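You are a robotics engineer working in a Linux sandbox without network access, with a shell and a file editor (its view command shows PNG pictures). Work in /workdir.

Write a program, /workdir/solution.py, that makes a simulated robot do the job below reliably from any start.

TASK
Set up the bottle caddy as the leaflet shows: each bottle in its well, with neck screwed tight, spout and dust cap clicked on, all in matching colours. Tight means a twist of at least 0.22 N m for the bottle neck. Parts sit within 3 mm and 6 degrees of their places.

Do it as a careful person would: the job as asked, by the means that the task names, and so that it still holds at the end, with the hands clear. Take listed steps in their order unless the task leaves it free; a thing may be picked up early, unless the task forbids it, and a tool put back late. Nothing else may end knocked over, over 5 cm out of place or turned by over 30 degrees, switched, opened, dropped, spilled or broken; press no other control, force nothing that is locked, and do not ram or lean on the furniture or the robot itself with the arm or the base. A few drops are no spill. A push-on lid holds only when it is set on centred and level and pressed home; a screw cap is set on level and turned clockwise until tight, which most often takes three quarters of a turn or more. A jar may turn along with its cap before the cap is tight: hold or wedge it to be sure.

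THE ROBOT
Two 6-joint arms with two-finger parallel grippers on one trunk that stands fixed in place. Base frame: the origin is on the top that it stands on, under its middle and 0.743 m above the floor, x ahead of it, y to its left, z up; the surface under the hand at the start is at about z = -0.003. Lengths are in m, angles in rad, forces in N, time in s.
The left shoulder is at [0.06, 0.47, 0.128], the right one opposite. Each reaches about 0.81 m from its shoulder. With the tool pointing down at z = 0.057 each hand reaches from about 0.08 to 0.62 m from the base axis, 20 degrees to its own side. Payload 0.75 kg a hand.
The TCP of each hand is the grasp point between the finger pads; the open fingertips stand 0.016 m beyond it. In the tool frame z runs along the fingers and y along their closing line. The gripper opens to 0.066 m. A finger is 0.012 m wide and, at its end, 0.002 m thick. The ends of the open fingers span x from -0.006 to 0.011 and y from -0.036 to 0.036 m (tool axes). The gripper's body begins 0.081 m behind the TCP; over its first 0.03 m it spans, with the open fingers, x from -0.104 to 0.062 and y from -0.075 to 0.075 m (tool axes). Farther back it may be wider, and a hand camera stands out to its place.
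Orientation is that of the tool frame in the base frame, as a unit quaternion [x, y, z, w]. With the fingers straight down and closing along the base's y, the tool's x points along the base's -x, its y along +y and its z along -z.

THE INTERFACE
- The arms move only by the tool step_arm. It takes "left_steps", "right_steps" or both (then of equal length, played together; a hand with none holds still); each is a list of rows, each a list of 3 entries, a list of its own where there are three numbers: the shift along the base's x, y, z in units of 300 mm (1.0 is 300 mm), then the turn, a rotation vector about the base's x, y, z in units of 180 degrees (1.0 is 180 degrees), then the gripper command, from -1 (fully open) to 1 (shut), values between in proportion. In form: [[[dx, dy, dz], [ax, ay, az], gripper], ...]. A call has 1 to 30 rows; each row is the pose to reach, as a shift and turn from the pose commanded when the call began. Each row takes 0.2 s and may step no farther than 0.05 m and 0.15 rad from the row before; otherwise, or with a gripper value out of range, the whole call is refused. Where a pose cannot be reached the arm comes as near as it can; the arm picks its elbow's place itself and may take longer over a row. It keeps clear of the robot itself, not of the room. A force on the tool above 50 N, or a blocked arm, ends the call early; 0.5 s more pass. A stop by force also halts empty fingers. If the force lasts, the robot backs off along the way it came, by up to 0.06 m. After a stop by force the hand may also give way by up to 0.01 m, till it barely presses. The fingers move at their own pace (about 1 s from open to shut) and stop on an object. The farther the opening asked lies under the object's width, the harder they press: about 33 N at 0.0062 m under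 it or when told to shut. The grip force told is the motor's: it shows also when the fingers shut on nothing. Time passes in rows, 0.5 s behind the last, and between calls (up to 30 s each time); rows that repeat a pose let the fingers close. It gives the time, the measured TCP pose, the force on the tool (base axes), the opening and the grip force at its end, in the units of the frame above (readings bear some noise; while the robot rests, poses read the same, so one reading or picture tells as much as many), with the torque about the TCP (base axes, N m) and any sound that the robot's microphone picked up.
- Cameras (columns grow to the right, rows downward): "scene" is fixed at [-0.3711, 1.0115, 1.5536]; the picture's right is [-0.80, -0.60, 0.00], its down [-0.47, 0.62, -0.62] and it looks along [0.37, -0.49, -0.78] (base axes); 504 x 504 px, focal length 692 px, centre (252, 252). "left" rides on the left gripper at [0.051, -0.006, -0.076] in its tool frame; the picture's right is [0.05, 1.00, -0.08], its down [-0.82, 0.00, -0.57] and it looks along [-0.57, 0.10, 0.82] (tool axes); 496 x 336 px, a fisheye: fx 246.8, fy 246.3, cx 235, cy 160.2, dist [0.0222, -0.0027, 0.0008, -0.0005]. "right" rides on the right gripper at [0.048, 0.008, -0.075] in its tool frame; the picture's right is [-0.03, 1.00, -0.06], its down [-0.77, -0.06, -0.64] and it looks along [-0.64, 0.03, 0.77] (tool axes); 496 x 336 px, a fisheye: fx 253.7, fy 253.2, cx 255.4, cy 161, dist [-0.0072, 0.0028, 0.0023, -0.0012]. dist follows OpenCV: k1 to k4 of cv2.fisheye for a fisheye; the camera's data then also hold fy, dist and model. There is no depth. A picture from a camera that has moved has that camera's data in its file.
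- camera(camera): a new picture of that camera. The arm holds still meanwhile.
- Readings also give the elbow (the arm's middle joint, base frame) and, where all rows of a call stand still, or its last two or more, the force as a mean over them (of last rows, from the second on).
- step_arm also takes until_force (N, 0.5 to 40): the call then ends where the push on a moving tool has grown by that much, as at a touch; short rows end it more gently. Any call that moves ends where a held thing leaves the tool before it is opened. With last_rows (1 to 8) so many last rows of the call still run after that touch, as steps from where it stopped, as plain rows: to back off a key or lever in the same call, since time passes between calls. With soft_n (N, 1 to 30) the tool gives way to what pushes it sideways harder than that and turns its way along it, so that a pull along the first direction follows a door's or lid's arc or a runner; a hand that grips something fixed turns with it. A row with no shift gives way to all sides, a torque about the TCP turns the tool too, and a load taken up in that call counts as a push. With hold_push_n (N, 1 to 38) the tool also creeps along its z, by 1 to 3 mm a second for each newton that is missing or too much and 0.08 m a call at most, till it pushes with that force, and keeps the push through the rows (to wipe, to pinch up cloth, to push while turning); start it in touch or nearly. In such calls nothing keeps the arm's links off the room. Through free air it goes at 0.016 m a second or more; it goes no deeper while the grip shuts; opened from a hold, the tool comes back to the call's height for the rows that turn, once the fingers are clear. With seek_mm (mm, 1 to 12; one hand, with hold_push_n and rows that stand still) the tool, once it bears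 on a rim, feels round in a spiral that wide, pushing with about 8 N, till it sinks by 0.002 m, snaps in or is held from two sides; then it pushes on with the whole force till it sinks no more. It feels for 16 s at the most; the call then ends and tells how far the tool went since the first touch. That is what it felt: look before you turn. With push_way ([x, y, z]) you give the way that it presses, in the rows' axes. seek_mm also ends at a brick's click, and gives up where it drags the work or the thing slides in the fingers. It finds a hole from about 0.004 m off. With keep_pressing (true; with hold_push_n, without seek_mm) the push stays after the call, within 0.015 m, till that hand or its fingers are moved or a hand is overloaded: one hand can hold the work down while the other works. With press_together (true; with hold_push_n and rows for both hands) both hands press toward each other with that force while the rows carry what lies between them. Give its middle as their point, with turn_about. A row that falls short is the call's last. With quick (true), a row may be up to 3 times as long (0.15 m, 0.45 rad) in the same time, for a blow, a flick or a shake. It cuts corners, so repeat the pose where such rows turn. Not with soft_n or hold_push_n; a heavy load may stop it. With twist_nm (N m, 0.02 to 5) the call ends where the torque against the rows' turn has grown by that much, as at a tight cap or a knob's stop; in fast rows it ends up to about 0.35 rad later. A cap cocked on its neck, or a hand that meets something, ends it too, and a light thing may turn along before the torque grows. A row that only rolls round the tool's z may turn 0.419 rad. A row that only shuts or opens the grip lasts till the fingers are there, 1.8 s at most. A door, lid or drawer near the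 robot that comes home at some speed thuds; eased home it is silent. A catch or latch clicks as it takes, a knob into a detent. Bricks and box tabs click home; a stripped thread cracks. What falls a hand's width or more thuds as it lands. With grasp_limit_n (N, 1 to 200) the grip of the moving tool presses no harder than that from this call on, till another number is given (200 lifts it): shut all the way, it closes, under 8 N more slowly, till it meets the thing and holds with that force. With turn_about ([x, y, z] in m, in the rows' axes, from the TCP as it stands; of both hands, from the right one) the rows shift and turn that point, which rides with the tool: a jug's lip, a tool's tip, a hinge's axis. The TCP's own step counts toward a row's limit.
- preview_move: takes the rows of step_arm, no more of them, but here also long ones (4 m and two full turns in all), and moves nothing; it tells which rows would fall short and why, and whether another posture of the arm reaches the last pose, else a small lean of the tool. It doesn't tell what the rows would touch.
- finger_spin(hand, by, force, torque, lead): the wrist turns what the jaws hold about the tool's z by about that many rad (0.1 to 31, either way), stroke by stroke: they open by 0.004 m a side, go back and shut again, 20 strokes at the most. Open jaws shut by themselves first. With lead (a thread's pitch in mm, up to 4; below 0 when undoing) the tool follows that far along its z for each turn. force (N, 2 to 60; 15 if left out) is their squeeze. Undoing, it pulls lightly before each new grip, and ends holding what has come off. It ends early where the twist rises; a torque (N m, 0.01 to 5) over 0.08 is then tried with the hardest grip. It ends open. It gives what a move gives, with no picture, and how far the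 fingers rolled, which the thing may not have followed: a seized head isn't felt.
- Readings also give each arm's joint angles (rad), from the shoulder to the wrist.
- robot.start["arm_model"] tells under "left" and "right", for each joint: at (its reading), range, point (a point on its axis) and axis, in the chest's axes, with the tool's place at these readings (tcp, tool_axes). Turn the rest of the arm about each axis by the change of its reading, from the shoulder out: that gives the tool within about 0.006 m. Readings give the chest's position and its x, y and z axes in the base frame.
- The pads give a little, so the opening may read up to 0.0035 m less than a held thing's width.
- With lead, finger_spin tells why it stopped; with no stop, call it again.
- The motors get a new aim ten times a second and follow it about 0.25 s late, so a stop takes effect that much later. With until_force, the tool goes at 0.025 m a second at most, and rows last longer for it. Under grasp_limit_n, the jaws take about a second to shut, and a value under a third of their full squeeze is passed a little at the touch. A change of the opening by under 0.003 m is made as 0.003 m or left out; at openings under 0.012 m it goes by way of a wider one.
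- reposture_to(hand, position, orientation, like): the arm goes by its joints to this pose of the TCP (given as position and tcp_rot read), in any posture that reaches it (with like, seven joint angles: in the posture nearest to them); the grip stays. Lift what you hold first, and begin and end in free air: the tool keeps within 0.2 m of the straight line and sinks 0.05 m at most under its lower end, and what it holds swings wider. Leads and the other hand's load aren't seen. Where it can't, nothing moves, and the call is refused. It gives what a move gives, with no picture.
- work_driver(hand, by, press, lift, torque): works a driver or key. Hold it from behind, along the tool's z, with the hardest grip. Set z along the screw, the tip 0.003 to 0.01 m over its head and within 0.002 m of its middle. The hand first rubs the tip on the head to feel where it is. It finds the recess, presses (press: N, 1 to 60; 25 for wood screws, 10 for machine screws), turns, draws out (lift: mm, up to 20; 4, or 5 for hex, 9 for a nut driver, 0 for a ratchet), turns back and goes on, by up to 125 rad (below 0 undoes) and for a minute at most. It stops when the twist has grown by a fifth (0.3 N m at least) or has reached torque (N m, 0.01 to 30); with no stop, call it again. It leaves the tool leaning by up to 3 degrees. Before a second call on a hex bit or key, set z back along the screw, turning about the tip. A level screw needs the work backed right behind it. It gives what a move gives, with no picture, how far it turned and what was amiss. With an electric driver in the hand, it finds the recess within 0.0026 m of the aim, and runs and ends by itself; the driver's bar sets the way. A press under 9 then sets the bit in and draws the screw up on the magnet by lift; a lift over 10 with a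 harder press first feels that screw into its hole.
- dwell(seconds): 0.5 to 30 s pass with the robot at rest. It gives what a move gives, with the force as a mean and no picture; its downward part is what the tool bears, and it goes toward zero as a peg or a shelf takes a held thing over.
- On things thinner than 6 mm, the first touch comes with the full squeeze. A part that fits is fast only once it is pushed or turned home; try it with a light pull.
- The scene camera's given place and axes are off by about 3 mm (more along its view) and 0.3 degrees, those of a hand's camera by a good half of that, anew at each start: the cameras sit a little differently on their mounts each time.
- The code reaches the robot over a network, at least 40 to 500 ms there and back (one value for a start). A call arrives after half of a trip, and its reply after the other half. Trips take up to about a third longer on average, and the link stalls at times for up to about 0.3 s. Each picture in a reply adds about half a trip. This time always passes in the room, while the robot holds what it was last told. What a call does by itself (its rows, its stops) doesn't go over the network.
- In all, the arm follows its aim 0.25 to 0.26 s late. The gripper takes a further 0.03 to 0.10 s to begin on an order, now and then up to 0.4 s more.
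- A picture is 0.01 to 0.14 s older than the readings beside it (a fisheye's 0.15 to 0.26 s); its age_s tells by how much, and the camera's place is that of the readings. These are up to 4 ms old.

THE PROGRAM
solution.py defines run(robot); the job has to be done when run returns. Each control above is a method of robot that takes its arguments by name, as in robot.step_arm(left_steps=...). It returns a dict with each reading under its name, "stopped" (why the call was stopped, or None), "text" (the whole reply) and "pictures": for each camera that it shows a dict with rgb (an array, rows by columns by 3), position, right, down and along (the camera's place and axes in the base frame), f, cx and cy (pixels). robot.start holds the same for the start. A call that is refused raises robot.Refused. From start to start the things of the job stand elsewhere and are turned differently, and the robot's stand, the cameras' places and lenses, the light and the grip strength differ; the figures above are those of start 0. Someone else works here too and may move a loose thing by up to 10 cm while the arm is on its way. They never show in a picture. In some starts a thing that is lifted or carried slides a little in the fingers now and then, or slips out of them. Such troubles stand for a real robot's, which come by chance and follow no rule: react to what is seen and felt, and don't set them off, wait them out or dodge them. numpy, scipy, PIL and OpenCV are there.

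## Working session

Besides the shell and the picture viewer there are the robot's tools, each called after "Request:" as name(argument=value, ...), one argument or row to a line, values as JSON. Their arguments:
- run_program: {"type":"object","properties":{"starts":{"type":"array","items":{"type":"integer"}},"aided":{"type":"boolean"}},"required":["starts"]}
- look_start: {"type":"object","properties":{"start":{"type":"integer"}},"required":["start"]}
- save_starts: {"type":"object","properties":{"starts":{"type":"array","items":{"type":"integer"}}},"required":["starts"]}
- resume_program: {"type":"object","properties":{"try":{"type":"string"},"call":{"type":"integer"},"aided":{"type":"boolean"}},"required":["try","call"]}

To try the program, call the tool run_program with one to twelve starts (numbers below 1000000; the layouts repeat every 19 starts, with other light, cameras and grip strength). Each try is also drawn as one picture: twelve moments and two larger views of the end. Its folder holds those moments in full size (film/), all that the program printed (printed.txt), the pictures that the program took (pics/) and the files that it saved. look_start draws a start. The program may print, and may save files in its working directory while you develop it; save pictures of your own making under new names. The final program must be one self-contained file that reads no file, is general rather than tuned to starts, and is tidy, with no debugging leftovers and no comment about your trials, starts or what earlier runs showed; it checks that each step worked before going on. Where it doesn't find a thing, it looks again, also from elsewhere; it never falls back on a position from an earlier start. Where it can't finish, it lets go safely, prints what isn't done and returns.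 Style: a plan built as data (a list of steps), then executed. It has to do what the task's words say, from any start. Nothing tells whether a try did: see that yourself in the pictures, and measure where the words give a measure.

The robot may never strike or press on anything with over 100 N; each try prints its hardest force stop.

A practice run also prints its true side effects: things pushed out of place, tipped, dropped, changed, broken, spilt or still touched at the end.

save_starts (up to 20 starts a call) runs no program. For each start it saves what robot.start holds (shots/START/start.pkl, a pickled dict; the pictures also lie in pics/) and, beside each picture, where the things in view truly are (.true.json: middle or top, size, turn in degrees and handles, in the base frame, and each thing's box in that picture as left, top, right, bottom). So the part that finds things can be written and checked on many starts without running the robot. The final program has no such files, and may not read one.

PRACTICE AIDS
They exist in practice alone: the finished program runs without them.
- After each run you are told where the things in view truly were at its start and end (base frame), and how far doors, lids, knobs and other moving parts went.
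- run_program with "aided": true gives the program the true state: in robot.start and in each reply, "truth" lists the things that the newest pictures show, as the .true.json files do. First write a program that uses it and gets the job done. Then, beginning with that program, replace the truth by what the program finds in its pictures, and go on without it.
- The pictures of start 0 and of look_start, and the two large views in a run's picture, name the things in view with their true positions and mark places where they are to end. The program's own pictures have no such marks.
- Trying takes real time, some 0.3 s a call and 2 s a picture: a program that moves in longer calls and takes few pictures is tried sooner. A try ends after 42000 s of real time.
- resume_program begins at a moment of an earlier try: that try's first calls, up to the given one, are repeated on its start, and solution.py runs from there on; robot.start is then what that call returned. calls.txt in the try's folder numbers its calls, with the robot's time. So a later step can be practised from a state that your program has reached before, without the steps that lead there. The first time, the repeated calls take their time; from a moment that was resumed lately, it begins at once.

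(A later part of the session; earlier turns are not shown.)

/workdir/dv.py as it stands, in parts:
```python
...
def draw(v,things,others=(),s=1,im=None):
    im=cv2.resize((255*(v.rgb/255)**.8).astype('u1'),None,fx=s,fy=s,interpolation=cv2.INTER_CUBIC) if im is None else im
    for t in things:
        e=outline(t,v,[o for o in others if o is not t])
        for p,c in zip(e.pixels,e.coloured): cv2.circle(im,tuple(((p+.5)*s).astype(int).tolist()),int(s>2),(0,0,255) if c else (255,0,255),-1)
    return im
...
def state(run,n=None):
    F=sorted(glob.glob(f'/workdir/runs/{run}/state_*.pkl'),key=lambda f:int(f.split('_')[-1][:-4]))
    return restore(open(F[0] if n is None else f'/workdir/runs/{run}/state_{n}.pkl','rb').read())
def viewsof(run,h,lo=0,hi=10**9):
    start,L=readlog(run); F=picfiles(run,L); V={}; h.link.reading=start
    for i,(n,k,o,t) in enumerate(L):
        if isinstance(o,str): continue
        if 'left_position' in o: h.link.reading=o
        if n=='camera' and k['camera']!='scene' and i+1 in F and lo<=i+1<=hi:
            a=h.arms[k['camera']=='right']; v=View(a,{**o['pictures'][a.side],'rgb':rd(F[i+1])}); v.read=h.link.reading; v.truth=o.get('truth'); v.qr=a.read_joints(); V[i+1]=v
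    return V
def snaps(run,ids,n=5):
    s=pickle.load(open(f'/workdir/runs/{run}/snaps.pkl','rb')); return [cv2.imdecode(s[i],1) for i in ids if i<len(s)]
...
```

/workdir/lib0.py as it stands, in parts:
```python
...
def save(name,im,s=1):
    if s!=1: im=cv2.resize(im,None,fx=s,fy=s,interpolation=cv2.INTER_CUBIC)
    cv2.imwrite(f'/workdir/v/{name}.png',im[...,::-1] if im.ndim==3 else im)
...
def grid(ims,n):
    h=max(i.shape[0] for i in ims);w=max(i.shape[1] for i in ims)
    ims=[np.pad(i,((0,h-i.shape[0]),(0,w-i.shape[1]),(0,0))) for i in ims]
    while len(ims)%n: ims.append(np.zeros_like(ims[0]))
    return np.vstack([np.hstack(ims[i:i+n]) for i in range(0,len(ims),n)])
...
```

```bash
cd /workdir && cat src/80_job.py src/90_plan.py; cat dev_tail.py; cat build.py; cat nt.sh
```

```text
# ---------------------------------------------------------------- the job

TIGHT = 0.38  # N m: the 0.22 that the neck needs, the wrist's own friction and a margin
PITCH = 4.0 * MM
ASIDES = np.vstack([np.zeros(3), 1.5 * COMPASS[::8], 2.4 * COMPASS[4::8], 3 * COMPASS[::8]]) * MM  # where a seat is felt for


class Job(Handling):
    """The actions of the plan. Each raises Setback unless it has found that it worked."""

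    def clear(self, part):
        """Moves the part to open ground if the bottles would later be in the way of taking it."""
        now, later = Transfer(self.room, self.arms, part), Transfer(self.room, self.arms, part)
        later.things = later.things + [self.room.base(Thing(part.kind, colour, part.pose, part.size))[0] for colour in COLOURS]
        if clearance(part.centre[None], np.zeros(1), later.things[-4:], 0.2) > 0.11:
            return
        waiting = min(choice.cost for choice in later.takings(later.fitting, now.holds) + later.takings(later.relaying, now.holds))
        choice = min(now.takings(later.relaying, now.holds), key=lambda choice: choice.cost)
        note("    clear", part, waiting, choice.cost)
        if choice.cost < min(waiting - 2, TOO_AWKWARD):
            self.take(part, choice)
            self.put_down(later.setting_down(choice.arm))

    def insert(self, part):
        """Sets the part into its well, its ring or the part below it."""
        if part in self.room.fitted:
            return
        choice = self.fetch(part)
        arm, spin, above = choice.arm, choice.tool @ choice.arm.hold, shift(Z * (SEATS[part.kind].depth + 30) * MM)
        self.come_over(arm, above @ self.room.seat(part) @ choice.tool)
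        self.reach(arm, above @ self.room.seat(part) @ choice.tool)
        if not any(self.enter(choice, self.room.seat(part) @ spin, aside) for aside in ASIDES[:SEATS[part.kind].tries]):
            raise Setback(f"the {part} does not go in")
        self.let_go(arm, choice.opening, part)
        self.check_seat(part, [self.look(arm)], SEATS[part.kind].loose * MM)

    def check_seat(self, part, views, loose):
        """Makes sure that the part sits centred and level on what takes it, no higher than it may."""
        self.room.count_fitted(part, False)
        self.room.follow_caddy(views)
        (base, others), seat = self.room.base(part), self.room.seat(part)
        guesses, around = [part, part.at(shift(Z * loose) @ seat)], [base, *(thing for thing in others if thing is not part)]
        found, score = best_of(fit(guess, views, around, SET_ON, (9, 5, 2, 1)) for guess in guesses)
        guesses = [base, base.at(shift((found.centre - base.centre) * [1, 1, 0]) @ base.pose)]
        below, match = best_of(fit(guess, views, [found, *around[1:]], IN_CADDY, (6, 3, 1)) for guess in guesses[:1 + (part.kind in BASES)])
        seat = below.pose @ inverse(base.pose) @ seat
        miss = found.centre - part.at(seat).centre
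        note("    below", round(match, 2), ((below.centre - base.centre) / MM).round(1), snap(below, views[0], [found]))
        note("    seated", round(score, 2), (miss / MM).round(1), np.arccos(found.axis[2].clip(-1, 1)) / DEG, snap(found, views[0], [base]), truly(self, part))
        if score < max(FOUND, self.room.demand(part, PLAIN)) or match < FOUND / 2:
            raise Setback(f"the {part} is not seen on its seat")
        if length(miss[:2]) > 4.5 * MM or abs(miss[2] - loose / 2) > loose / 2 + 4.5 * MM or found.axis[2] < np.cos(9 * DEG):
            raise Setback(f"the {part} does not sit right")
        part.pose = pose(seat[:3, :3], found.centre - Z * part.height / 2)
        self.room.count_fitted(part, True)

    def tighten(self, part):
        """Turns the neck clockwise, stroke by stroke, till it resists with the torque asked for."""
        choice, arc = Approach(self.room, self.arms, part, FASTENING["neck"]).turning()
        arm, rise = choice.arm, PITCH * part.size / (2 * np.pi)

        def swing(angle, rise, **options):
            tool, angles = arm.tool(arm.meant), np.linspace(0, angle, 2 + int(abs(angle) / 0.1))[1:]
            screw = shift(np.outer(angles * rise, Z)) @ turn(Z, angles)
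            arm.glide(arm.joints_for(tool @ inverse(choice.tool) @ screw @ choice.tool), free=False, **options)

        def turned():
            return (0.3 - gap(arm.pose, part.pose @ choice.tool)[1][2]) % (2 * np.pi) - 0.3

        self.close_in(part, choice)
        for _ in range(2 + int(15 / arc)):
            arm.grip(0.0, grasp_limit_n=FASTENING["neck"].squeeze)
            with suppress(Setback):
                swing(-arc, rise, twist_nm=0.2)
            note("      stroke", turned(), arc, arm.twist, arm.width / MM, ((arm.pose @ inverse(choice.tool) - part.pose)[:3, 3] / MM).round(1))
            while arm.twist < TIGHT and turned() < arc - 0.1 and arm.width > 42 * MM * part.size:
                swing(-0.03 if arm.twist > 0.2 else -0.05, rise)
                note("      inch", turned(), arm.twist, arm.width / MM)
            tight = arm.twist >= TIGHT and arm.width > 42 * MM * part.size
            part.pose = shift(-Z * turned() * rise) @ part.pose
            arm.start_anew()
            if tight:
                self.let_go(arm, FULL_OPENING, part)
                return self.check_seat(part, [self.look(arm)], 0)
            arm.grip(FULL_OPENING)
            swing(turned(), 0)
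            part.pose = self.refit(part, [self.look(arm)], self.room.others(part), STANDING)
            arm.settle(part.pose @ choice.tool)
        raise Setback(f"the {part} does not get tight")

    def click(self, part):
        """Presses the part down till it is heard to snap home."""
        choice = Approach(self.room, self.arms, part, FASTENING[part.kind]).pressing()
        self.close_in(part, choice)
        choice.arm.grip(0.0, grasp_limit_n=FASTENING[part.kind].squeeze)
        choice.arm.push_till_snap()
        self.let_go(choice.arm, CARRYING[part.kind].opening * MM)
        note("    clicked", truly(self, part))
        if not self.link.snapped:
            raise Setback(f"the {part} did not click")

    def perform(self, action, part):
        self.link.workpiece = part
        if self.link.snapped:
            return self.free_hands()
        if self.busy.load not in (None, part):
            raise Setback(f"a hand still holds the {self.busy.load}")
        if part in self.room.lost:
            self.survey()
        if part in self.room.lost:
            raise Setback(f"the {part} is nowhere to be seen")
        getattr(self, action)(part)

    def free_hands(self):
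        """Sets down what a hand holds, and opens it."""
        for arm in self.arms:
            if arm.load in self.link.clicked:
                arm.load = None
            for _ in range(3):
                if arm.holds_on:
                    with suppress(Setback):
                        self.put_down(Transfer(self.room, self.arms, arm.load).setting_down(arm))
            if not arm.holds_on and arm.opening == 0:
                with suppress(Setback):
                    self.let_go(arm, min(FULL_OPENING, arm.width + 0.014))

    def recover(self, part, thorough):
        """After a setback: frees the hands, and sees where the part is and whether it is on its seat."""
        self.busy.shunned = self.busy.shunned[-3:] + [self.busy.pose]
        self.room.setbacks[part] += 1
        self.free_hands()
        if self.link.snapped:
            part.pose = self.room.seat(part)
            return self.room.count_fitted(part, True)
        self.room.count_fitted(part, False)
        if thorough:
            self.survey()
        views = self.locate(part)
        if part not in self.room.lost and length(gap(part.pose, self.room.seat(part))[0]) < 0.025:
            self.check_seat(part, views, SEATS[part.kind].loose * MM)

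    def withdraw(self):
        self.free_hands()
        self.travel(self.busy, stance(self.busy, *HOME))
# ---------------------------------------------------------------- the plan

Step = namedtuple("Step", "stage action kind colour")
LEAFLET = {"bottle": ["insert"], "neck": ["insert", "tighten"], "spout": ["insert", "click"],
           "cap": ["insert", "click"], "jigger": ["insert"]}
PLAN = [Step(0, "clear", kind, colour) for kind, colour in PARTS if kind != "bottle"] + [
    Step(stage, action, kind, colour) for stage, (wanted, actions) in enumerate(LEAFLET.items(), 1)
    for kind, colour in PARTS if kind == wanted for action in actions]
ATTEMPTS = 8


def execute(job, plan):
    """Works through the plan and returns the steps not done. After a setback a part waits till its stage's end."""
    todo, undone, setbacks = list(plan), [], Counter()
    while todo:
        step = todo[0]
        part = job.room.parts[step.kind, step.colour]
        note("STEP", step.action, part, checkpoint(job) if step.stage else "")
        try:
            job.perform(step.action, part)
            todo.remove(step)
        except Setback as setback:
            print(f"{step.action} {part}: {setback}")
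            note("SETBACK", step.action, part, setback)
            setbacks[step.stage, part] += 1
            count = setbacks[step.stage, part]
            if isinstance(setback, Surprise) and count < ATTEMPTS:
                continue
            with suppress(Setback):
                job.recover(part, thorough=count % 3 == 2)
            own = [s for s in plan if s._replace(action=step.action) == step]
            todo = [s for s in todo if s not in own]
            if count < (ATTEMPTS if step.stage else 2):
                todo = sorted(todo + own, key=lambda s: s.stage)
            elif step.stage:
                undone += own[own.index(step):] + [s for s in todo if s.colour == step.colour]
                todo = [s for s in todo if s not in undone]
    return undone


def run(robot):
    job, undone = Job(robot), [step for step in PLAN if step.stage]
    try:
        job.survey()
        undone = execute(job, PLAN)
        job.withdraw()
    except Setback as setback:
        print(setback)
    print("Not done: " + ", ".join(f"{s.action} {s.colour} {s.kind}" for s in undone) if undone else "The caddy is set up.")


# ---- development only
import pickle, time, traceback
np.set_printoptions(precision=4, suppress=True, linewidth=200)
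LOG, NOTES = [], []
def note(*a):
    NOTES.append(f"[{len(LOG)}] " + " ".join(f"{x:.4g}" if isinstance(x, float) else str(x) for x in a))
    if ECHO: print(NOTES[-1])
ECHO = DRY = False
SNAPS = []
def snap(t, v, others, n=256):
    r = min(t.reach * 1.3 * v.focal[0] / length(t.centre - v.eye), 168); s = n / 2 / r; c = v.project(t.centre)
    if r == 168: c = np.array([np.clip(c[0], 168, 328), 168]) if t.kind != "caddy" else np.array([250, 168])
    im = cv2.warpAffine((255 * (v.rgb / 255) ** .8).astype("u1"), np.array([[s, 0, n / 2 - s * c[0]], [0, s, n / 2 - s * c[1]]]), (n, n), flags=cv2.INTER_CUBIC)
    e = outline(t, v, others)
    for p, k in zip(e.pixels, e.coloured): cv2.circle(im, tuple((((p - c) * s + n / 2) * 8).round().astype(int).tolist()), 5, (0, 0, 255) if k else (255, 0, 255), -1, cv2.LINE_AA, 3)
    cv2.putText(im, f"{len(SNAPS)} [{len(LOG)}] {t.kind}", (2, 12), 0, .42, (0, 255, 255)); SNAPS.append(cv2.imencode(".jpg", im, [1, 92])[1]); return f"#{len(SNAPS) - 1}"
def checkpoint(h):
    if DRY: return
    robot, h.link.robot = h.link.robot, None
    class P(pickle.Pickler):
        def persistent_id(s, o):
            if isinstance(o, type) and globals().get(o.__name__) is o and o.__module__ == Link.__module__: return o.__name__
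            if isinstance(o, np.ndarray) and o.dtype == np.uint8 and o.ndim == 3: return cv2.imencode(".jpg", o, [1, 95])[1].tobytes()
            if isinstance(o, Shape): return next((("shape", k) for k, v in SHAPES.items() if v is o), None)
    with open(f"state_{len(LOG)}.pkl", "wb") as f: P(f).dump(h)
    h.link.robot = robot; h.overview = None; return f"checkpoint {len(LOG)}"
def restore(data, robot=None):
    import io
    class U(pickle.Unpickler):
        def persistent_load(s, p): return globals()[p] if isinstance(p, str) else SHAPES[p[1]] if isinstance(p, tuple) else cv2.imdecode(np.frombuffer(p, "u1"), 1)
    h = U(io.BytesIO(data)).load()
    if not hasattr(h.room, "guards"):
        h.room.guards = [fixture("guard", ARM_GUARD, shift(a.shoulder * [1, 1, 0])) for a in h.arms]; h.room.blanks = []
    if not hasattr(h.link, "clicked"):
        h.link.clicked, h.link.workpiece, h.room.setbacks, h.room.misses = set(getattr(h.room, "fastened", [])), None, Counter(), Counter()
    for a in h.arms: a.span = getattr(a, "span", 0.0)
    if robot: h.link.robot = robot; h.link.reading = robot.start if "left_position" in robot.start else h.link.reading
    return h
def truly(h, part):
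    if "truth" not in h.link.reading: return ""
    c = (part.at(h.busy.pose @ h.busy.hold) if h.busy.load is part else part).centre; h.look(h.busy)
    return [(t["name"].split()[-1], (np.array(t["centre"]) * 1e3).round().astype(int).tolist(), t["tilt"]) for t in h.link.reading["truth"] if length(np.array(t["centre"])[:2] - c[:2]) < 0.03], (c / MM).round(1)
def extra(o):
    return [l for l in o["text"].split("\n") if not l.startswith(("left_", "right_", "chest", "clock", "taken")) and "allow a turn" not in l]
class Recorder:
    def __init__(s, robot):
        s.robot, s.start, s.Refused = robot, robot.start, robot.Refused
    def __getattr__(s, name):
        def call(**kw):
            try: o = getattr(s.robot, name)(**kw)
            except s.Refused as e:
                LOG.append((name, kw, str(e), time.time())); raise
            LOG.append((name, kw, {**o, "pictures": {c: {k: v for k, v in p.items() if k != "rgb"} for c, p in o["pictures"].items()}}, time.time()))
            e = [l for l in extra(o) if "so far" not in l]
            if e: note("   robot:", name, e)
            return o
        return call
_run = globals().get("experiment") or run
def run(robot):
    t = time.time(); c = time.process_time()
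    try: _run(Recorder(robot))
    except Exception:
        note(traceback.format_exc()); print(traceback.format_exc()[-600:])
    finally:
        note("real", time.time() - t, "cpu", time.process_time() - c)
        pickle.dump((robot.start, LOG), open("log.pkl", "wb")); pickle.dump(SNAPS, open("snaps.pkl", "wb")); open("notes.txt", "w").write("\n".join(NOTES) + "\n")
"""build.py [experiment.py] -> development solution.py ; build.py final -> clean solution.py"""
import sys, glob, re
def source(): return "\n\n".join(open(f).read() for f in sorted(glob.glob('/workdir/src/*.py')))
def dev(exp=None): 
    s=source()
    if 'def run(' not in s: s+="\ndef run(robot): pass\n"
    return s+("\n\n"+open(exp).read() if exp else "")+open('/workdir/dev_tail.py').read()
if __name__=='__main__':
    if sys.argv[1:]==['final']: s="".join(l for l in source().splitlines(True) if not re.match(r'\s*note\(',l))
    else: s=dev(*sys.argv[1:])
    compile(s,'solution.py','exec'); open('/workdir/solution.py','w').write(s); print(len(s.splitlines()),'lines')
# nt.sh RUN from to [exclude]
awk -v a=$2 -v b=$3 '{n=substr($1,2)+0} n>=a && n<=b' runs/$1/notes.txt | grep -v "${4:-glide}" | sed 's/  */ /g; s/\[ /[/g; s/ \]/]/g' | cut -c1-260
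```

```bash
cd /workdir && grep "SETBACK\|STEP" runs/033_start58/notes.txt | cut -c1-150 | sed -n 14,60p; sh nt.sh 033_start58 217 300 "glide\|lower\|settle\|eased"
```

```text
[70] STEP insert green bottle checkpoint 70
[115] STEP insert orange bottle checkpoint 115
[153] SETBACK insert orange bottle the orange bottle is not where it should be
[161] STEP insert red bottle checkpoint 161
[217] STEP insert yellow bottle checkpoint 217
[419] SETBACK insert yellow bottle the yellow bottle does not go in
[438] STEP insert orange bottle checkpoint 438
[822] SETBACK insert orange bottle the orange bottle does not go in
[908] STEP insert yellow bottle checkpoint 908
[950] STEP insert orange bottle checkpoint 950
[1215] SETBACK insert orange bottle the orange bottle does not go in
[1242] STEP insert orange bottle checkpoint 1242
[1311] SETBACK insert orange bottle the orange bottle is nowhere to be seen
[1339] STEP insert orange bottle checkpoint 1339
[1408] SETBACK insert orange bottle the orange bottle is nowhere to be seen
[1494] STEP insert orange bottle checkpoint 1494
[1562] SETBACK insert orange bottle the orange bottle is nowhere to be seen
[1589] STEP insert orange bottle checkpoint 1589
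[1657] SETBACK insert orange bottle the orange bottle is nowhere to be seen
[1684] STEP insert orange bottle checkpoint 1684
[1752] SETBACK insert orange bottle the orange bottle is nowhere to be seen
[1838] STEP insert green neck checkpoint 1838
[1903] SETBACK insert green neck the green bottle is not where it should be
[1947] STEP insert red neck checkpoint 1947
[1990] STEP tighten red neck checkpoint 1990
[2043] STEP insert yellow neck checkpoint 2043
[2049] SETBACK insert yellow neck the right hand has met something
[2056] STEP insert green neck checkpoint 2056
[2181] SETBACK insert green neck the right hand has met something
[2263] STEP insert yellow neck checkpoint 2263
[2263] SETBACK insert yellow neck a hand still holds the green neck
[2384] STEP insert green neck checkpoint 2384
[2452] SETBACK insert green neck the green neck is nowhere to be seen
[2505] STEP insert yellow neck checkpoint 2505
[2573] SETBACK insert yellow neck the yellow neck is nowhere to be seen
[2626] STEP insert green neck checkpoint 2626
[2694] SETBACK insert green neck the green neck is nowhere to be seen
[2748] STEP insert yellow neck checkpoint 2748
[2815] SETBACK insert yellow neck the yellow neck is nowhere to be seen
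[2872] STEP insert green neck checkpoint 2872
[2999] SETBACK insert green neck the right hand has met something
[3086] STEP insert yellow neck checkpoint 3086
[3086] SETBACK insert yellow neck a hand still holds the green neck
[3174] STEP insert green neck checkpoint 3174
[3198] SETBACK insert green neck the green bottle is not where it should be
[3218] STEP insert yellow neck checkpoint 3218
[3259] STEP tighten yellow neck checkpoint 3259
[217] seated 0.78 [-0.1 -0.8 -1.1] 0.4868 #37 ([('bottle', [304, -28, 64], 0)], array([298.2, -25.1, 63.5]))
[217] STEP insert yellow bottle checkpoint 217
[217] choice yellow bottle [2.9, 2.2] right -22
[223] refit yellow bottle 1 0.69 [-0.2 1.1 -2.1] [0. 0. 0.] #38
[228] refit yellow bottle 2 0.67 [-0.2 -0.5 0.6] [0.1 0.1 0.1] #39
[233] refit yellow bottle 2 0.63 [-0.3 -0.5 0.7] [0.1 0.1 0.4] #40
[235] took yellow bottle 43.5 44.55 32.9 0 [10.1 14.3 2.8]
[237] slid? 0.5529 0.4769 0.58
[237] hold yellow bottle 0.55 [-0.7 0. -0.5] [-0.3 -0.7 -0.4] #41
[239] caddy 0.54 [-0.4 -0.4 -0.] -5.164
[241] hold yellow bottle 0.6 [0. 0.1 -0.1] [-0.2 -0.1 -0.1] #42
[241] refit walnut caddy 1 0.46 [-0.2 0.5 -0.4] [0. 0. -0.3] #43
[243] hold yellow bottle 0.59 [0.1 0. -0.3] [-0. -0.1 -0.2] #44
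[243] refit walnut caddy 1 0.4 [0.1 0.2 0.5] [-0. 0. -0.2] #45
[245] slid? 0.5639 0.5666 0.5874
[245] hold yellow bottle 0.56 [0. 0. 0.1] [-0. 0.1 -0.1] #46
[245] refit walnut caddy 1 0.42 [-0. -0.1 0.2] [0. 0. -0.] #47
[251] slid? 0.5529 0.5195 0.5639
[251] hold yellow bottle 0.55 [0.5 0. -0.2] [-0.3 2. -0.] #48
[252] in 9.848 [0.4 -0.8 19.7] 1.576 ([('bottle', [297, -98, 83], 1)], array([290.6, -96.6, 83.7]))
[254] slid? 0.5639 0.5914 0.5529
[254] hold yellow bottle 0.56 [-0.3 -0. 0.] [-0. -0.6 0.] #49
[254] refit walnut caddy 1 0.42 [-0.1 0.6 -0.2] [0. 0. -0.3] #50
[257] slid? 0.5728 0.5567 0.5639
[257] hold yellow bottle 0.57 [0. 0. -0.] [-0. 0. -0.] #51
[257] refit walnut caddy 1 0.43 [0.2 0. -0.1] [0. 0. -0.1] #52
[262] slid? 0.5733 0.5696 0.5728
[262] hold yellow bottle 0.57 [0. -0. -0.1] [-0. 0. 0.] #53
[262] refit walnut caddy 1 0.4 [-0.3 0. 0.5] [-0. 0. 0.2] #54
[265] drift [0.5 1.4 0.] [-0.4 0.2 12.5]
[268] slid? 0.5363 0.5727 0.5733
[268] hold yellow bottle 0.54 [0.3 0.1 0.] [-0. 0.4 -0.3] #55
[269] in 9.848 [-0.3 -0.4 20.9] 0.5467 ([('bottle', [297, -99, 85], 0)], array([291.4, -97.3, 85.2]))
[271] slid? 0.5641 0.5694 0.5363
[271] hold yellow bottle 0.56 [-0.3 -0. 0.1] [-0. -0.5 -0.] #56
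[271] refit walnut caddy 1 0.43 [-0.2 0.8 -0.2] [0. 0. -0.2] #57
[274] slid? 0.5448 0.5328 0.5641
[274] hold yellow bottle 0.54 [-0. -0. -0.1] [0.1 0.1 0.] #58
[274] refit walnut caddy 1 0.39 [-0.1 -0. 0.6] [-0. 0. -0.1] #59
[276] slid? 0.5672 0.5595 0.5448
[276] hold yellow bottle 0.57 [0. 0. -0.] [-0. 0. 0.1] #60
[276] refit walnut caddy 1 0.38 [0.3 0. -0.3] [0. 0. 0.1] #61
[281] slid? 0.5767 0.5424 0.5672
[281] hold yellow bottle 0.58 [0.3 0.1 -0.] [-0.1 0.7 -0.2] #62
[282] in 9.848 [1. -1.9 19.5] 0.6966 ([('bottle', [297, -99, 83], 0)], array([290.7, -97.5, 83.6]))
[284] slid? 0.5492 0.5764 0.5767
[284] hold yellow bottle 0.55 [-0.3 -0. 0.1] [0. -0.6 -0.] #63
[284] refit walnut caddy 1 0.42 [0.2 0.6 0.2] [-0. 0. -0.6] #64
[287] slid? 0.5543 0.5687 0.5492
[287] hold yellow bottle 0.55 [-0. -0. -0.] [-0. -0. 0.] #65
[287] refit walnut caddy 1 0.39 [-0.1 -0. -0.] [0. -0. 0.] #66
[292] slid? 0.5672 0.568 0.5543
[292] hold yellow bottle 0.57 [0. 0. 0.] [0. 0.2 -0.1] #67
[292] refit walnut caddy 1 0.39 [-0.1 0.2 0.1] [0. -0. 0.1] #68
[299] slid? 0.5319 0.5836 0.5672
[299] hold yellow bottle 0.53 [0.3 0.1 -0.1] [-0.2 0.6 -0.3] #69
[300] in 9.848 [0.2 -0.1 18.8] 0.5922 ([('bottle', [296, -100, 83], 0)], array([290. , -98. , 83.5]))
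```

```bash
cd /workdir && cat exp/sn.py exp/tr.py dv.py exp/res.py
```

```text
from dv import *
import re
run,lo,hi=sys.argv[1],int(sys.argv[2]),int(sys.argv[3]); pat=sys.argv[4] if len(sys.argv)>4 else ''
ids=[int(x) for l in open(f'runs/{run}/notes.txt') if l.startswith('[') and lo<=int(l[1:l.index(']')])<=hi and re.search(pat,l) for x in re.findall(r'#(\d+)',l)]
save('a',grid(snaps(run,ids[:15]),5))
from dv import *
run,lo,hi=sys.argv[1],int(sys.argv[2]),int(sys.argv[3])
st,L=readlog(run); p=np.zeros(3)
for k in range(lo,hi+1):
    n,kw,o,_=L[k-1]
    if isinstance(o,str): print(k,n,o); continue
    side=next((s for s in('left','right') if s+'_steps' in kw or kw.get('camera')==s or kw.get('hand')==s))
    if side+'_position' in o: p=np.array(o[side+'_position'])
    line=f"{k} {n[:6]} {side[0]} "
    if side+'_position' in o: line+=f"{(p*1e3).round(1)} w{o[side+'_gripper_width']*1e3:.1f} F{o[side+'_force']} "
    if 'truth' in o and n=='camera': line+=str([(t['name'].split()[-1],(np.array(t['centre'])*1e3).round(1).tolist(),t['tilt']) for t in o['truth'] if length(np.array(t['centre'])[:2]-p[:2])<0.045])
    print(line)
import sys, importlib
sys.path.insert(0,'/workdir')
import build, os
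open(f'/tmp/S{os.getpid()}.py','w').write(build.dev(os.environ.get('EXP')))
sys.path.insert(0,'/tmp'); S=importlib.import_module(f'S{os.getpid()}'); S.ECHO=True
sys.modules['S']=S
for _v in list(vars(S).values()):
    if isinstance(_v,type) and _v.__module__==S.__name__: _v.__module__='S'
from lib0 import load, save, truth0, rd, grid, plot, pickle, json
globals().update({k:v for k,v in vars(S).items() if not k.startswith('__')})
def readlog(run):
    start,L=pickle.load(open(f'/workdir/runs/{run}/log.pkl','rb')); return start,L
class Done(BaseException): pass
class Replay:
    class Refused(Exception): pass
    def __init__(s,run,upto=10**9): s.run=run; s.start,s.L=readlog(run); s.i=0; s.upto=upto; s.files=picfiles(run,s.L)
    def __getattr__(s,name):
        if name.startswith('__'): raise AttributeError(name)
        def call(**kw):
            if s.i>=min(len(s.L),s.upto): raise Done()
            n,k,o,t=s.L[s.i]; s.i+=1; S.LOG.append(s.L[s.i-1])
            if n!=name or set(k)!=set(kw) or k.get('camera')!=kw.get('camera'): print('DIVERGED',s.i,n,name); raise Done()
            if isinstance(o,str): raise s.Refused(o)
            return {**o,'pictures':{c:{**p,'rgb':rd(s.files[s.i])} for c,p in o['pictures'].items()}}
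        return call

import glob,types
def picfiles(run,L):
    F=sorted([f for f in glob.glob(f'/workdir/runs/{run}/pics/*.png') if not f.split('/')[-1].startswith('000_')],key=lambda f:int(f.split('/')[-1].split('_')[0]))
    return dict(zip([i+1 for i,l in enumerate(L) if l[0]=='camera'],F))
def allviews(run,ncal=20):
    start,L=readlog(run); F=picfiles(run,L); link=Link(types.SimpleNamespace(start=start)); arms=[Arm(link,'left'),Arm(link,'right')]; V=[]
    for i,(n,k,o,t) in enumerate(L):
        if isinstance(o,str): continue
        if 'left_position' in o: link.reading=o
        if n=='camera' and k['camera']!='scene' and i+1 in F:
            a=arms[k['camera']=='right']; v=View(a,{**o['pictures'][a.side],'rgb':rd(F[i+1])}); v.i=i+1; v.read=link.reading; v.truth=o.get('truth'); V.append(v)
    P=calibrate(arms,V[:ncal])
    for v in V: v.place()
    return link,arms,V,P
def ortho(v,T,xr,zr,ppm=5,g=10):
    "rectify onto plane x-z of T, mm"
    x,z=np.meshgrid(np.arange(xr[0],xr[1],1/ppm),np.arange(zr[1],zr[0],-1/ppm))
    im=cv2.remap(v.rgb,v.project(carry(T,np.stack([x,0*x,z],-1).reshape(-1,3)*MM)).reshape(x.shape+(2,)).astype('f4'),None,cv2.INTER_CUBIC); im=(255*(im/255)**.75).astype('u1')
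    for a in range(-500,500,g):
        for b in range(-500,500,g): cv2.circle(im,(round((a-xr[0])*ppm),round((zr[1]-b)*ppm)),1,(255,0,255) if a==0 or b==0 else (0,0,255),-1)
        if a%(2*g)==0: cv2.putText(im,str(a),(round((a-xr[0])*ppm)-8,12),0,.38,(0,0,255)); cv2.putText(im,str(a),(0,round((zr[1]-a)*ppm)+4),0,.38,(0,0,255))
    return im
class Fake:
    "kinematic stand-in"
    class Refused(Exception): pass
    def __init__(s,n): s.start=load(n); s.r=dict(s.start); l=Link(s); s.a={k:Arm(l,k) for k in('left','right')}; l.reading=s.r; s.rows=0
    def step_arm(s,**kw):
        for k,a in s.a.items():
            if k+'_steps' in kw:
                m,w,g=kw[k+'_steps'][-1]; s.rows+=len(kw[k+'_steps']); T=a.read_pose(); T=pose(turn(w,np.pi)[:3,:3]@T[:3,:3],T[:3,3]+np.array(m)*.3)
                s.r[k+'_position']=T[:3,3]; s.r[k+'_tcp_rot']=Rotation.from_matrix(T[:3,:3]).as_quat(); s.r[k+'_joint angles']=np.insert(a.joints_for(T)*[-a.sign,1,1,-a.sign,1,-a.sign],2,0)
        return {**s.r,'stopped':None}
    def camera(s,camera): return {'pictures':s.start['pictures']}
def cached(run,n=32):
    f=f'/tmp/c_{run}.pkl'
    if not os.path.exists(f):
        S.ECHO=False; pickle.dump(allviews(run,n),open(f,'wb')); S.ECHO=True
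    return pickle.load(open(f,'rb'))
def truths(V):
    out=[]
    for v in V:
        for t in (v.truth or []):
            if not any(o['name']==t['name'] and length(np.subtract(o['centre'],t['centre']))<.01 for o in out): out.append(t)
    return out
def draw(v,things,others=(),s=1,im=None):
    im=cv2.resize((255*(v.rgb/255)**.8).astype('u1'),None,fx=s,fy=s,interpolation=cv2.INTER_CUBIC) if im is None else im
    for t in things:
        e=outline(t,v,[o for o in others if o is not t])
        for p,c in zip(e.pixels,e.coloured): cv2.circle(im,tuple(((p+.5)*s).astype(int).tolist()),int(s>2),(0,0,255) if c else (255,0,255),-1)
    return im
def zoom(v,t,others=(),n=240,more=()):
    r=t.reach*1.25*v.focal[0]/length(t.centre-v.eye); s=n/2/r; im=draw(v,[t,*more],others,s); c=((v.project(t.centre)+.5)*s); return cv2.getRectSubPix(im,(n,n),tuple(c.round()+.5))
def topdraw(pic,things):
    im=pic.clip(0,255).astype('u1').copy()
    for t in things:
        for p in t.world(t.shape.rings[:,:3]): cv2.circle(im,tuple(((p-GRID[0,0])[:2]/CELL).round().astype(int).tolist()),0,(0,0,255))
    return im.transpose(1,0,2)[::-1,::-1]
def state(run,n=None):
    F=sorted(glob.glob(f'/workdir/runs/{run}/state_*.pkl'),key=lambda f:int(f.split('_')[-1][:-4]))
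    return restore(open(F[0] if n is None else f'/workdir/runs/{run}/state_{n}.pkl','rb').read())
def viewsof(run,h,lo=0,hi=10**9):
    start,L=readlog(run); F=picfiles(run,L); V={}; h.link.reading=start
    for i,(n,k,o,t) in enumerate(L):
        if isinstance(o,str): continue
        if 'left_position' in o: h.link.reading=o
        if n=='camera' and k['camera']!='scene' and i+1 in F and lo<=i+1<=hi:
            a=h.arms[k['camera']=='right']; v=View(a,{**o['pictures'][a.side],'rgb':rd(F[i+1])}); v.read=h.link.reading; v.truth=o.get('truth'); v.qr=a.read_joints(); V[i+1]=v
    return V
def snaps(run,ids,n=5):
    s=pickle.load(open(f'/workdir/runs/{run}/snaps.pkl','rb')); return [cv2.imdecode(s[i],1) for i in ids if i<len(s)]
def pics(run,ids,s=.6):
    start,L=readlog(run); F=picfiles(run,L); out=[]
    for i in ids:
        if i in F:
            im=cv2.resize((255*(rd(F[i])/255)**.8).astype('u1'),None,fx=s,fy=s,interpolation=cv2.INTER_AREA); cv2.putText(im,f"{i} {L[i-1][1]['camera'][0]}",(2,14),0,.5,(0,255,255)); out.append(im)
    return out
def crop(run,ids,r=80,s=1.3):
    st,L=readlog(run); F=picfiles(run,L); out=[]
    for i in ids:
        if i in F:
            im=cv2.resize(rd(F[i])[160-r:160+r,245-r:245+r],None,fx=s,fy=s,interpolation=cv2.INTER_CUBIC); cv2.putText(im,str(i),(2,14),0,.5,(0,255,255)); out.append(im)
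    return out
def surveyed(run):
    "first 32 views of a run, calibrated"
    f=f'/tmp/s_{run}.pkl'
    if not os.path.exists(f):
        start,L=readlog(run); F=picfiles(run,L); link=Link(types.SimpleNamespace(start=start)); arms=[Arm(link,'left'),Arm(link,'right')]; V=[]
        for i,(n,k,o,t) in enumerate(L):
            if isinstance(o,str): continue
            if 'left_position' in o: link.reading=o
            if n=='camera' and i+1 in F:
                a=arms[k['camera']=='right']; v=View(a,{**o['pictures'][a.side],'rgb':rd(F[i+1])}); v.i=i+1; v.truth=o.get('truth'); V.append(v)
                if len(V)==32: break
        e=S.ECHO; S.ECHO=False; P=CALIBRATE(arms,V); S.ECHO=e; link.robot=None; pickle.dump((arms,V,P),open(f,'wb'))
    return pickle.load(open(f,'rb'))
CALIBRATE=calibrate
RUN, CALL, COUNT = "029_start30", 1036, 1
def experiment(robot):
    h = restore(open(f"/workdir/runs/{RUN}/state_{CALL}.pkl", "rb").read(), robot)
    line = [l for l in open(f"/workdir/runs/{RUN}/notes.txt") if l.strip().endswith(f"checkpoint {CALL}")][-1].split()
    k = next(i for i, s in enumerate(PLAN) if s.stage and [s.action, s.colour, s.kind] == line[2:5])
    print(execute(h, PLAN[k:k + COUNT]))
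```

```bash
cd /workdir && cat > exp/t1.py <<'E'
from dv import *
run='033_start58'
h=state(run,217); V=viewsof(run,h,217,300)
print(h.room.caddy.size, h.room.wells, h.room.caddy.pose)
print([(k) for k in V])
c=h.room.caddy
ims=[draw(V[k],[c],[],s=1.6) for k in (239,241,245,251)]
save('a',grid(ims,2))
for t in V[252].truth: print(t)
E
./py exp/t1.py
```

```text
0.9340315466932779 {'green': np.int64(-150), 'orange': np.int64(-72), 'red': np.int64(6), 'yellow': np.int64(84)} [[-0.0997  0.995   0.0036  0.2974]
 [-0.995  -0.0997  0.0014 -0.0189]
 [ 0.0017 -0.0034  1.     -0.0031]
 [ 0.      0.      0.      1.    ]]
[217, 221, 223, 228, 233, 237, 239, 241, 243, 245, 251, 252, 254, 257, 262, 268, 269, 271, 274, 276, 281, 282, 284, 287, 292, 299, 300]
{'name': 'lime bottle', 'centre': [0.317, 0.117, 0.064], 'size': [0.045, 0.045, 0.099], 'yaw': -6.0, 'tilt': 0, 'foot_top_z': [0.014, 0.113]}
{'name': 'orange bottle', 'centre': [0.072, 0.223, 0.02], 'size': [0.045, 0.045, 0.099], 'yaw': 117.0, 'tilt': 90, 'foot_top_z': [-0.003, 0.042]}
{'name': 'hibiscus bottle', 'centre': [0.304, -0.028, 0.064], 'size': [0.045, 0.045, 0.099], 'yaw': -96.0, 'tilt': 0, 'foot_top_z': [0.014, 0.113]}
{'name': 'agave bottle', 'centre': [0.297, -0.098, 0.083], 'size': [0.045, 0.045, 0.099], 'yaw': 84.0, 'tilt': 1, 'foot_top_z': [0.033, 0.133]}
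{'name': 'copper jigger', 'centre': [0.177, 0.031, 0.037], 'size': [0.04, 0.04, 0.08], 'yaw': -11.0, 'tilt': 0, 'foot_top_z': [-0.003, 0.077]}
{'name': 'bottle neck', 'centre': [0.54, -0.393, 0.019], 'size': [0.045, 0.045, 0.043], 'yaw': 142.0, 'tilt': 0, 'foot_top_z': [-0.003, 0.04]}
{'name': 'pour spout', 'centre': [0.337, -0.531, 0.008], 'size': [0.022, 0.022, 0.05], 'yaw': 174.0, 'tilt': 90, 'foot_top_z': [-0.003, 0.02]}
{'name': 'dust cap', 'centre': [0.184, 0.293, 0.004], 'size': [0.016, 0.016, 0.032], 'yaw': 9.0, 'tilt': 91, 'foot_top_z': [-0.006, 0.015]}
{'name': 'bottle neck', 'centre': [0.186, -0.434, 0.019], 'size': [0.045, 0.045, 0.043], 'yaw': 110.0, 'tilt': 0, 'foot_top_z': [-0.003, 0.04]}
{'name': 'pour spout', 'centre': [0.43, -0.183, 0.008], 'size': [0.022, 0.022, 0.05], 'yaw': 9.0, 'tilt': 90, 'foot_top_z': [-0.005, 0.021]}
{'name': 'dust cap', 'centre': [0.535, 0.453, 0.004], 'size': [0.016, 0.016, 0.032], 'yaw': 165.0, 'tilt': 91, 'foot_top_z': [-0.006, 0.015]}
{'name': 'bottle neck', 'centre': [0.137, -0.089, 0.019], 'size': [0.045, 0.045, 0.043], 'yaw': 19.0, 'tilt': 0, 'foot_top_z': [-0.003, 0.04]}
{'name': 'pour spout', 'centre': [0.292, -0.484, 0.008], 'size': [0.022, 0.022, 0.05], 'yaw': 24.0, 'tilt': 90, 'foot_top_z': [-0.003, 0.02]}
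{'name': 'dust cap', 'centre': [0.596, 0.357, 0.004], 'size': [0.016, 0.016, 0.032], 'yaw': 75.0, 'tilt': 91, 'foot_top_z': [-0.006, 0.015]}
{'name': 'bottle neck', 'centre': [0.187, -0.202, 0.019], 'size': [0.045, 0.045, 0.043], 'yaw': -73.0, 'tilt': 0, 'foot_top_z': [-0.003, 0.04]}
{'name': 'pour spout', 'centre': [0.379, -0.338, 0.021], 'size': [0.022, 0.022, 0.05], 'yaw': 162.0, 'tilt': 90, 'foot_top_z': [0.008, 0.034]}
```

View /workdir/v/a.png

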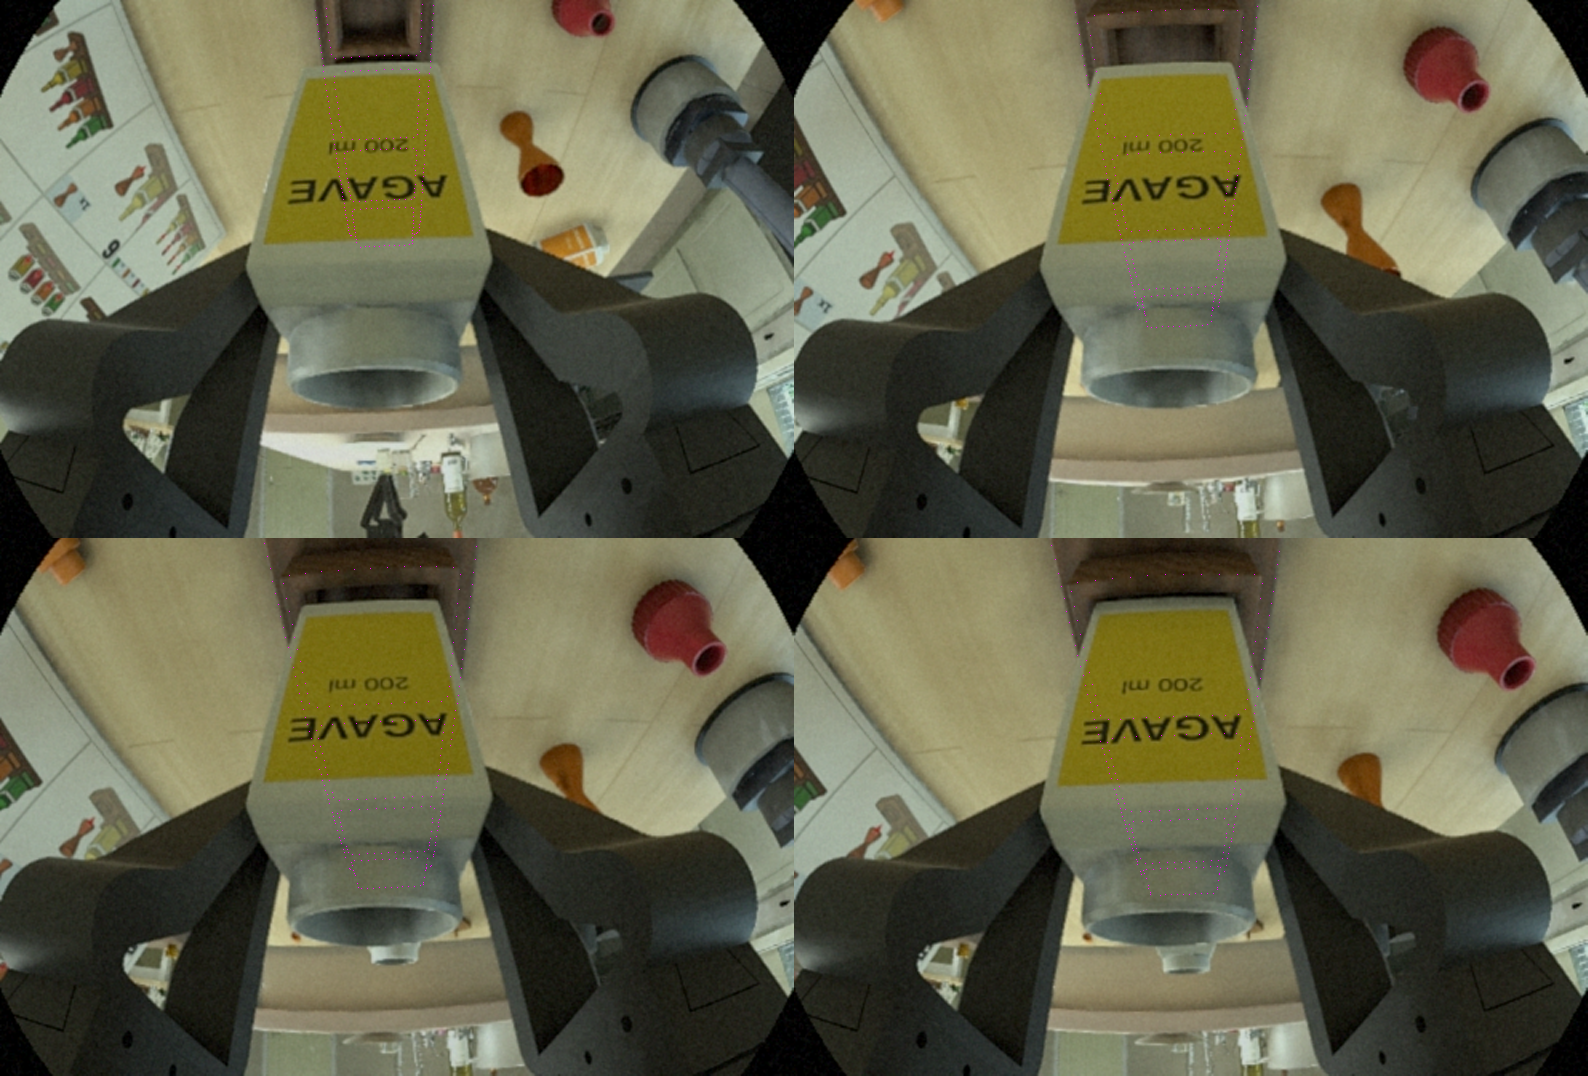

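```bash
cd /workdir && sh nt.sh 033_start58 240 420 | grep "\] in " ; cat > exp/t1.py <<'E'
from dv import *
run='033_start58'
ims=snaps(run,[43,45,47,46,48,50,52,54])
save('a',grid([cv2.resize(i,None,fx=1.5,fy=1.5,interpolation=cv2.INTER_CUBIC) for i in ims],4))
h=state(run,217); V=viewsof(run,h,217,300)
c=h.room.caddy; b=h.room.parts['bottle','yellow']
out=[]
for k in (241,243,245,251):
    v=V[k]
    out.append(cv2.resize((255*(v.rgb[:90,140:320]/255)**.6).astype('u1'),None,fx=4,fy=4,interpolation=cv2.INTER_CUBIC))
save('b',grid(out,2))
E
./py exp/t1.py
```

```text
[252] in 9.848 [0.4 -0.8 19.7] 1.576 ([('bottle', [297, -98, 83], 1)], array([290.6, -96.6, 83.7]))
[269] in 9.848 [-0.3 -0.4 20.9] 0.5467 ([('bottle', [297, -99, 85], 0)], array([291.4, -97.3, 85.2]))
[282] in 9.848 [1. -1.9 19.5] 0.6966 ([('bottle', [297, -99, 83], 0)], array([290.7, -97.5, 83.6]))
[300] in 9.848 [0.2 -0.1 18.8] 0.5922 ([('bottle', [296, -100, 83], 0)], array([290. , -98. , 83.5]))
[317] in 9.848 [1.2 -1. 22.6] 0.9789 ([('bottle', [299, -97, 86], 1)], array([292.5, -95. , 86.8]))
[336] in 9.848 [1.9 -0.8 19.9] 0.5828 ([('bottle', [297, -99, 83], 0)], array([290.3, -97.6, 83.8]))
[362] in 9.848 [-2.4 1. 19.3] 0.622 ([('bottle', [296, -99, 83], 0)], array([290.1, -97.4, 83.2]))
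[376] in 9.848 [1.1 1.4 24.2] 0.3385 ([('bottle', [301, -98, 88], 1)], array([294.5, -95.5, 88.2]))
[393] in 9.848 [1.5 -1.2 21.8] 0.6362 ([('bottle', [297, -96, 86], 0)], array([290.6, -94.6, 86.3]))
[418] in 9.848 [0.9 1.1 19.1] 0.4214 ([('bottle', [297, -99, 83], 0)], array([290.3, -96.8, 83.4]))
```

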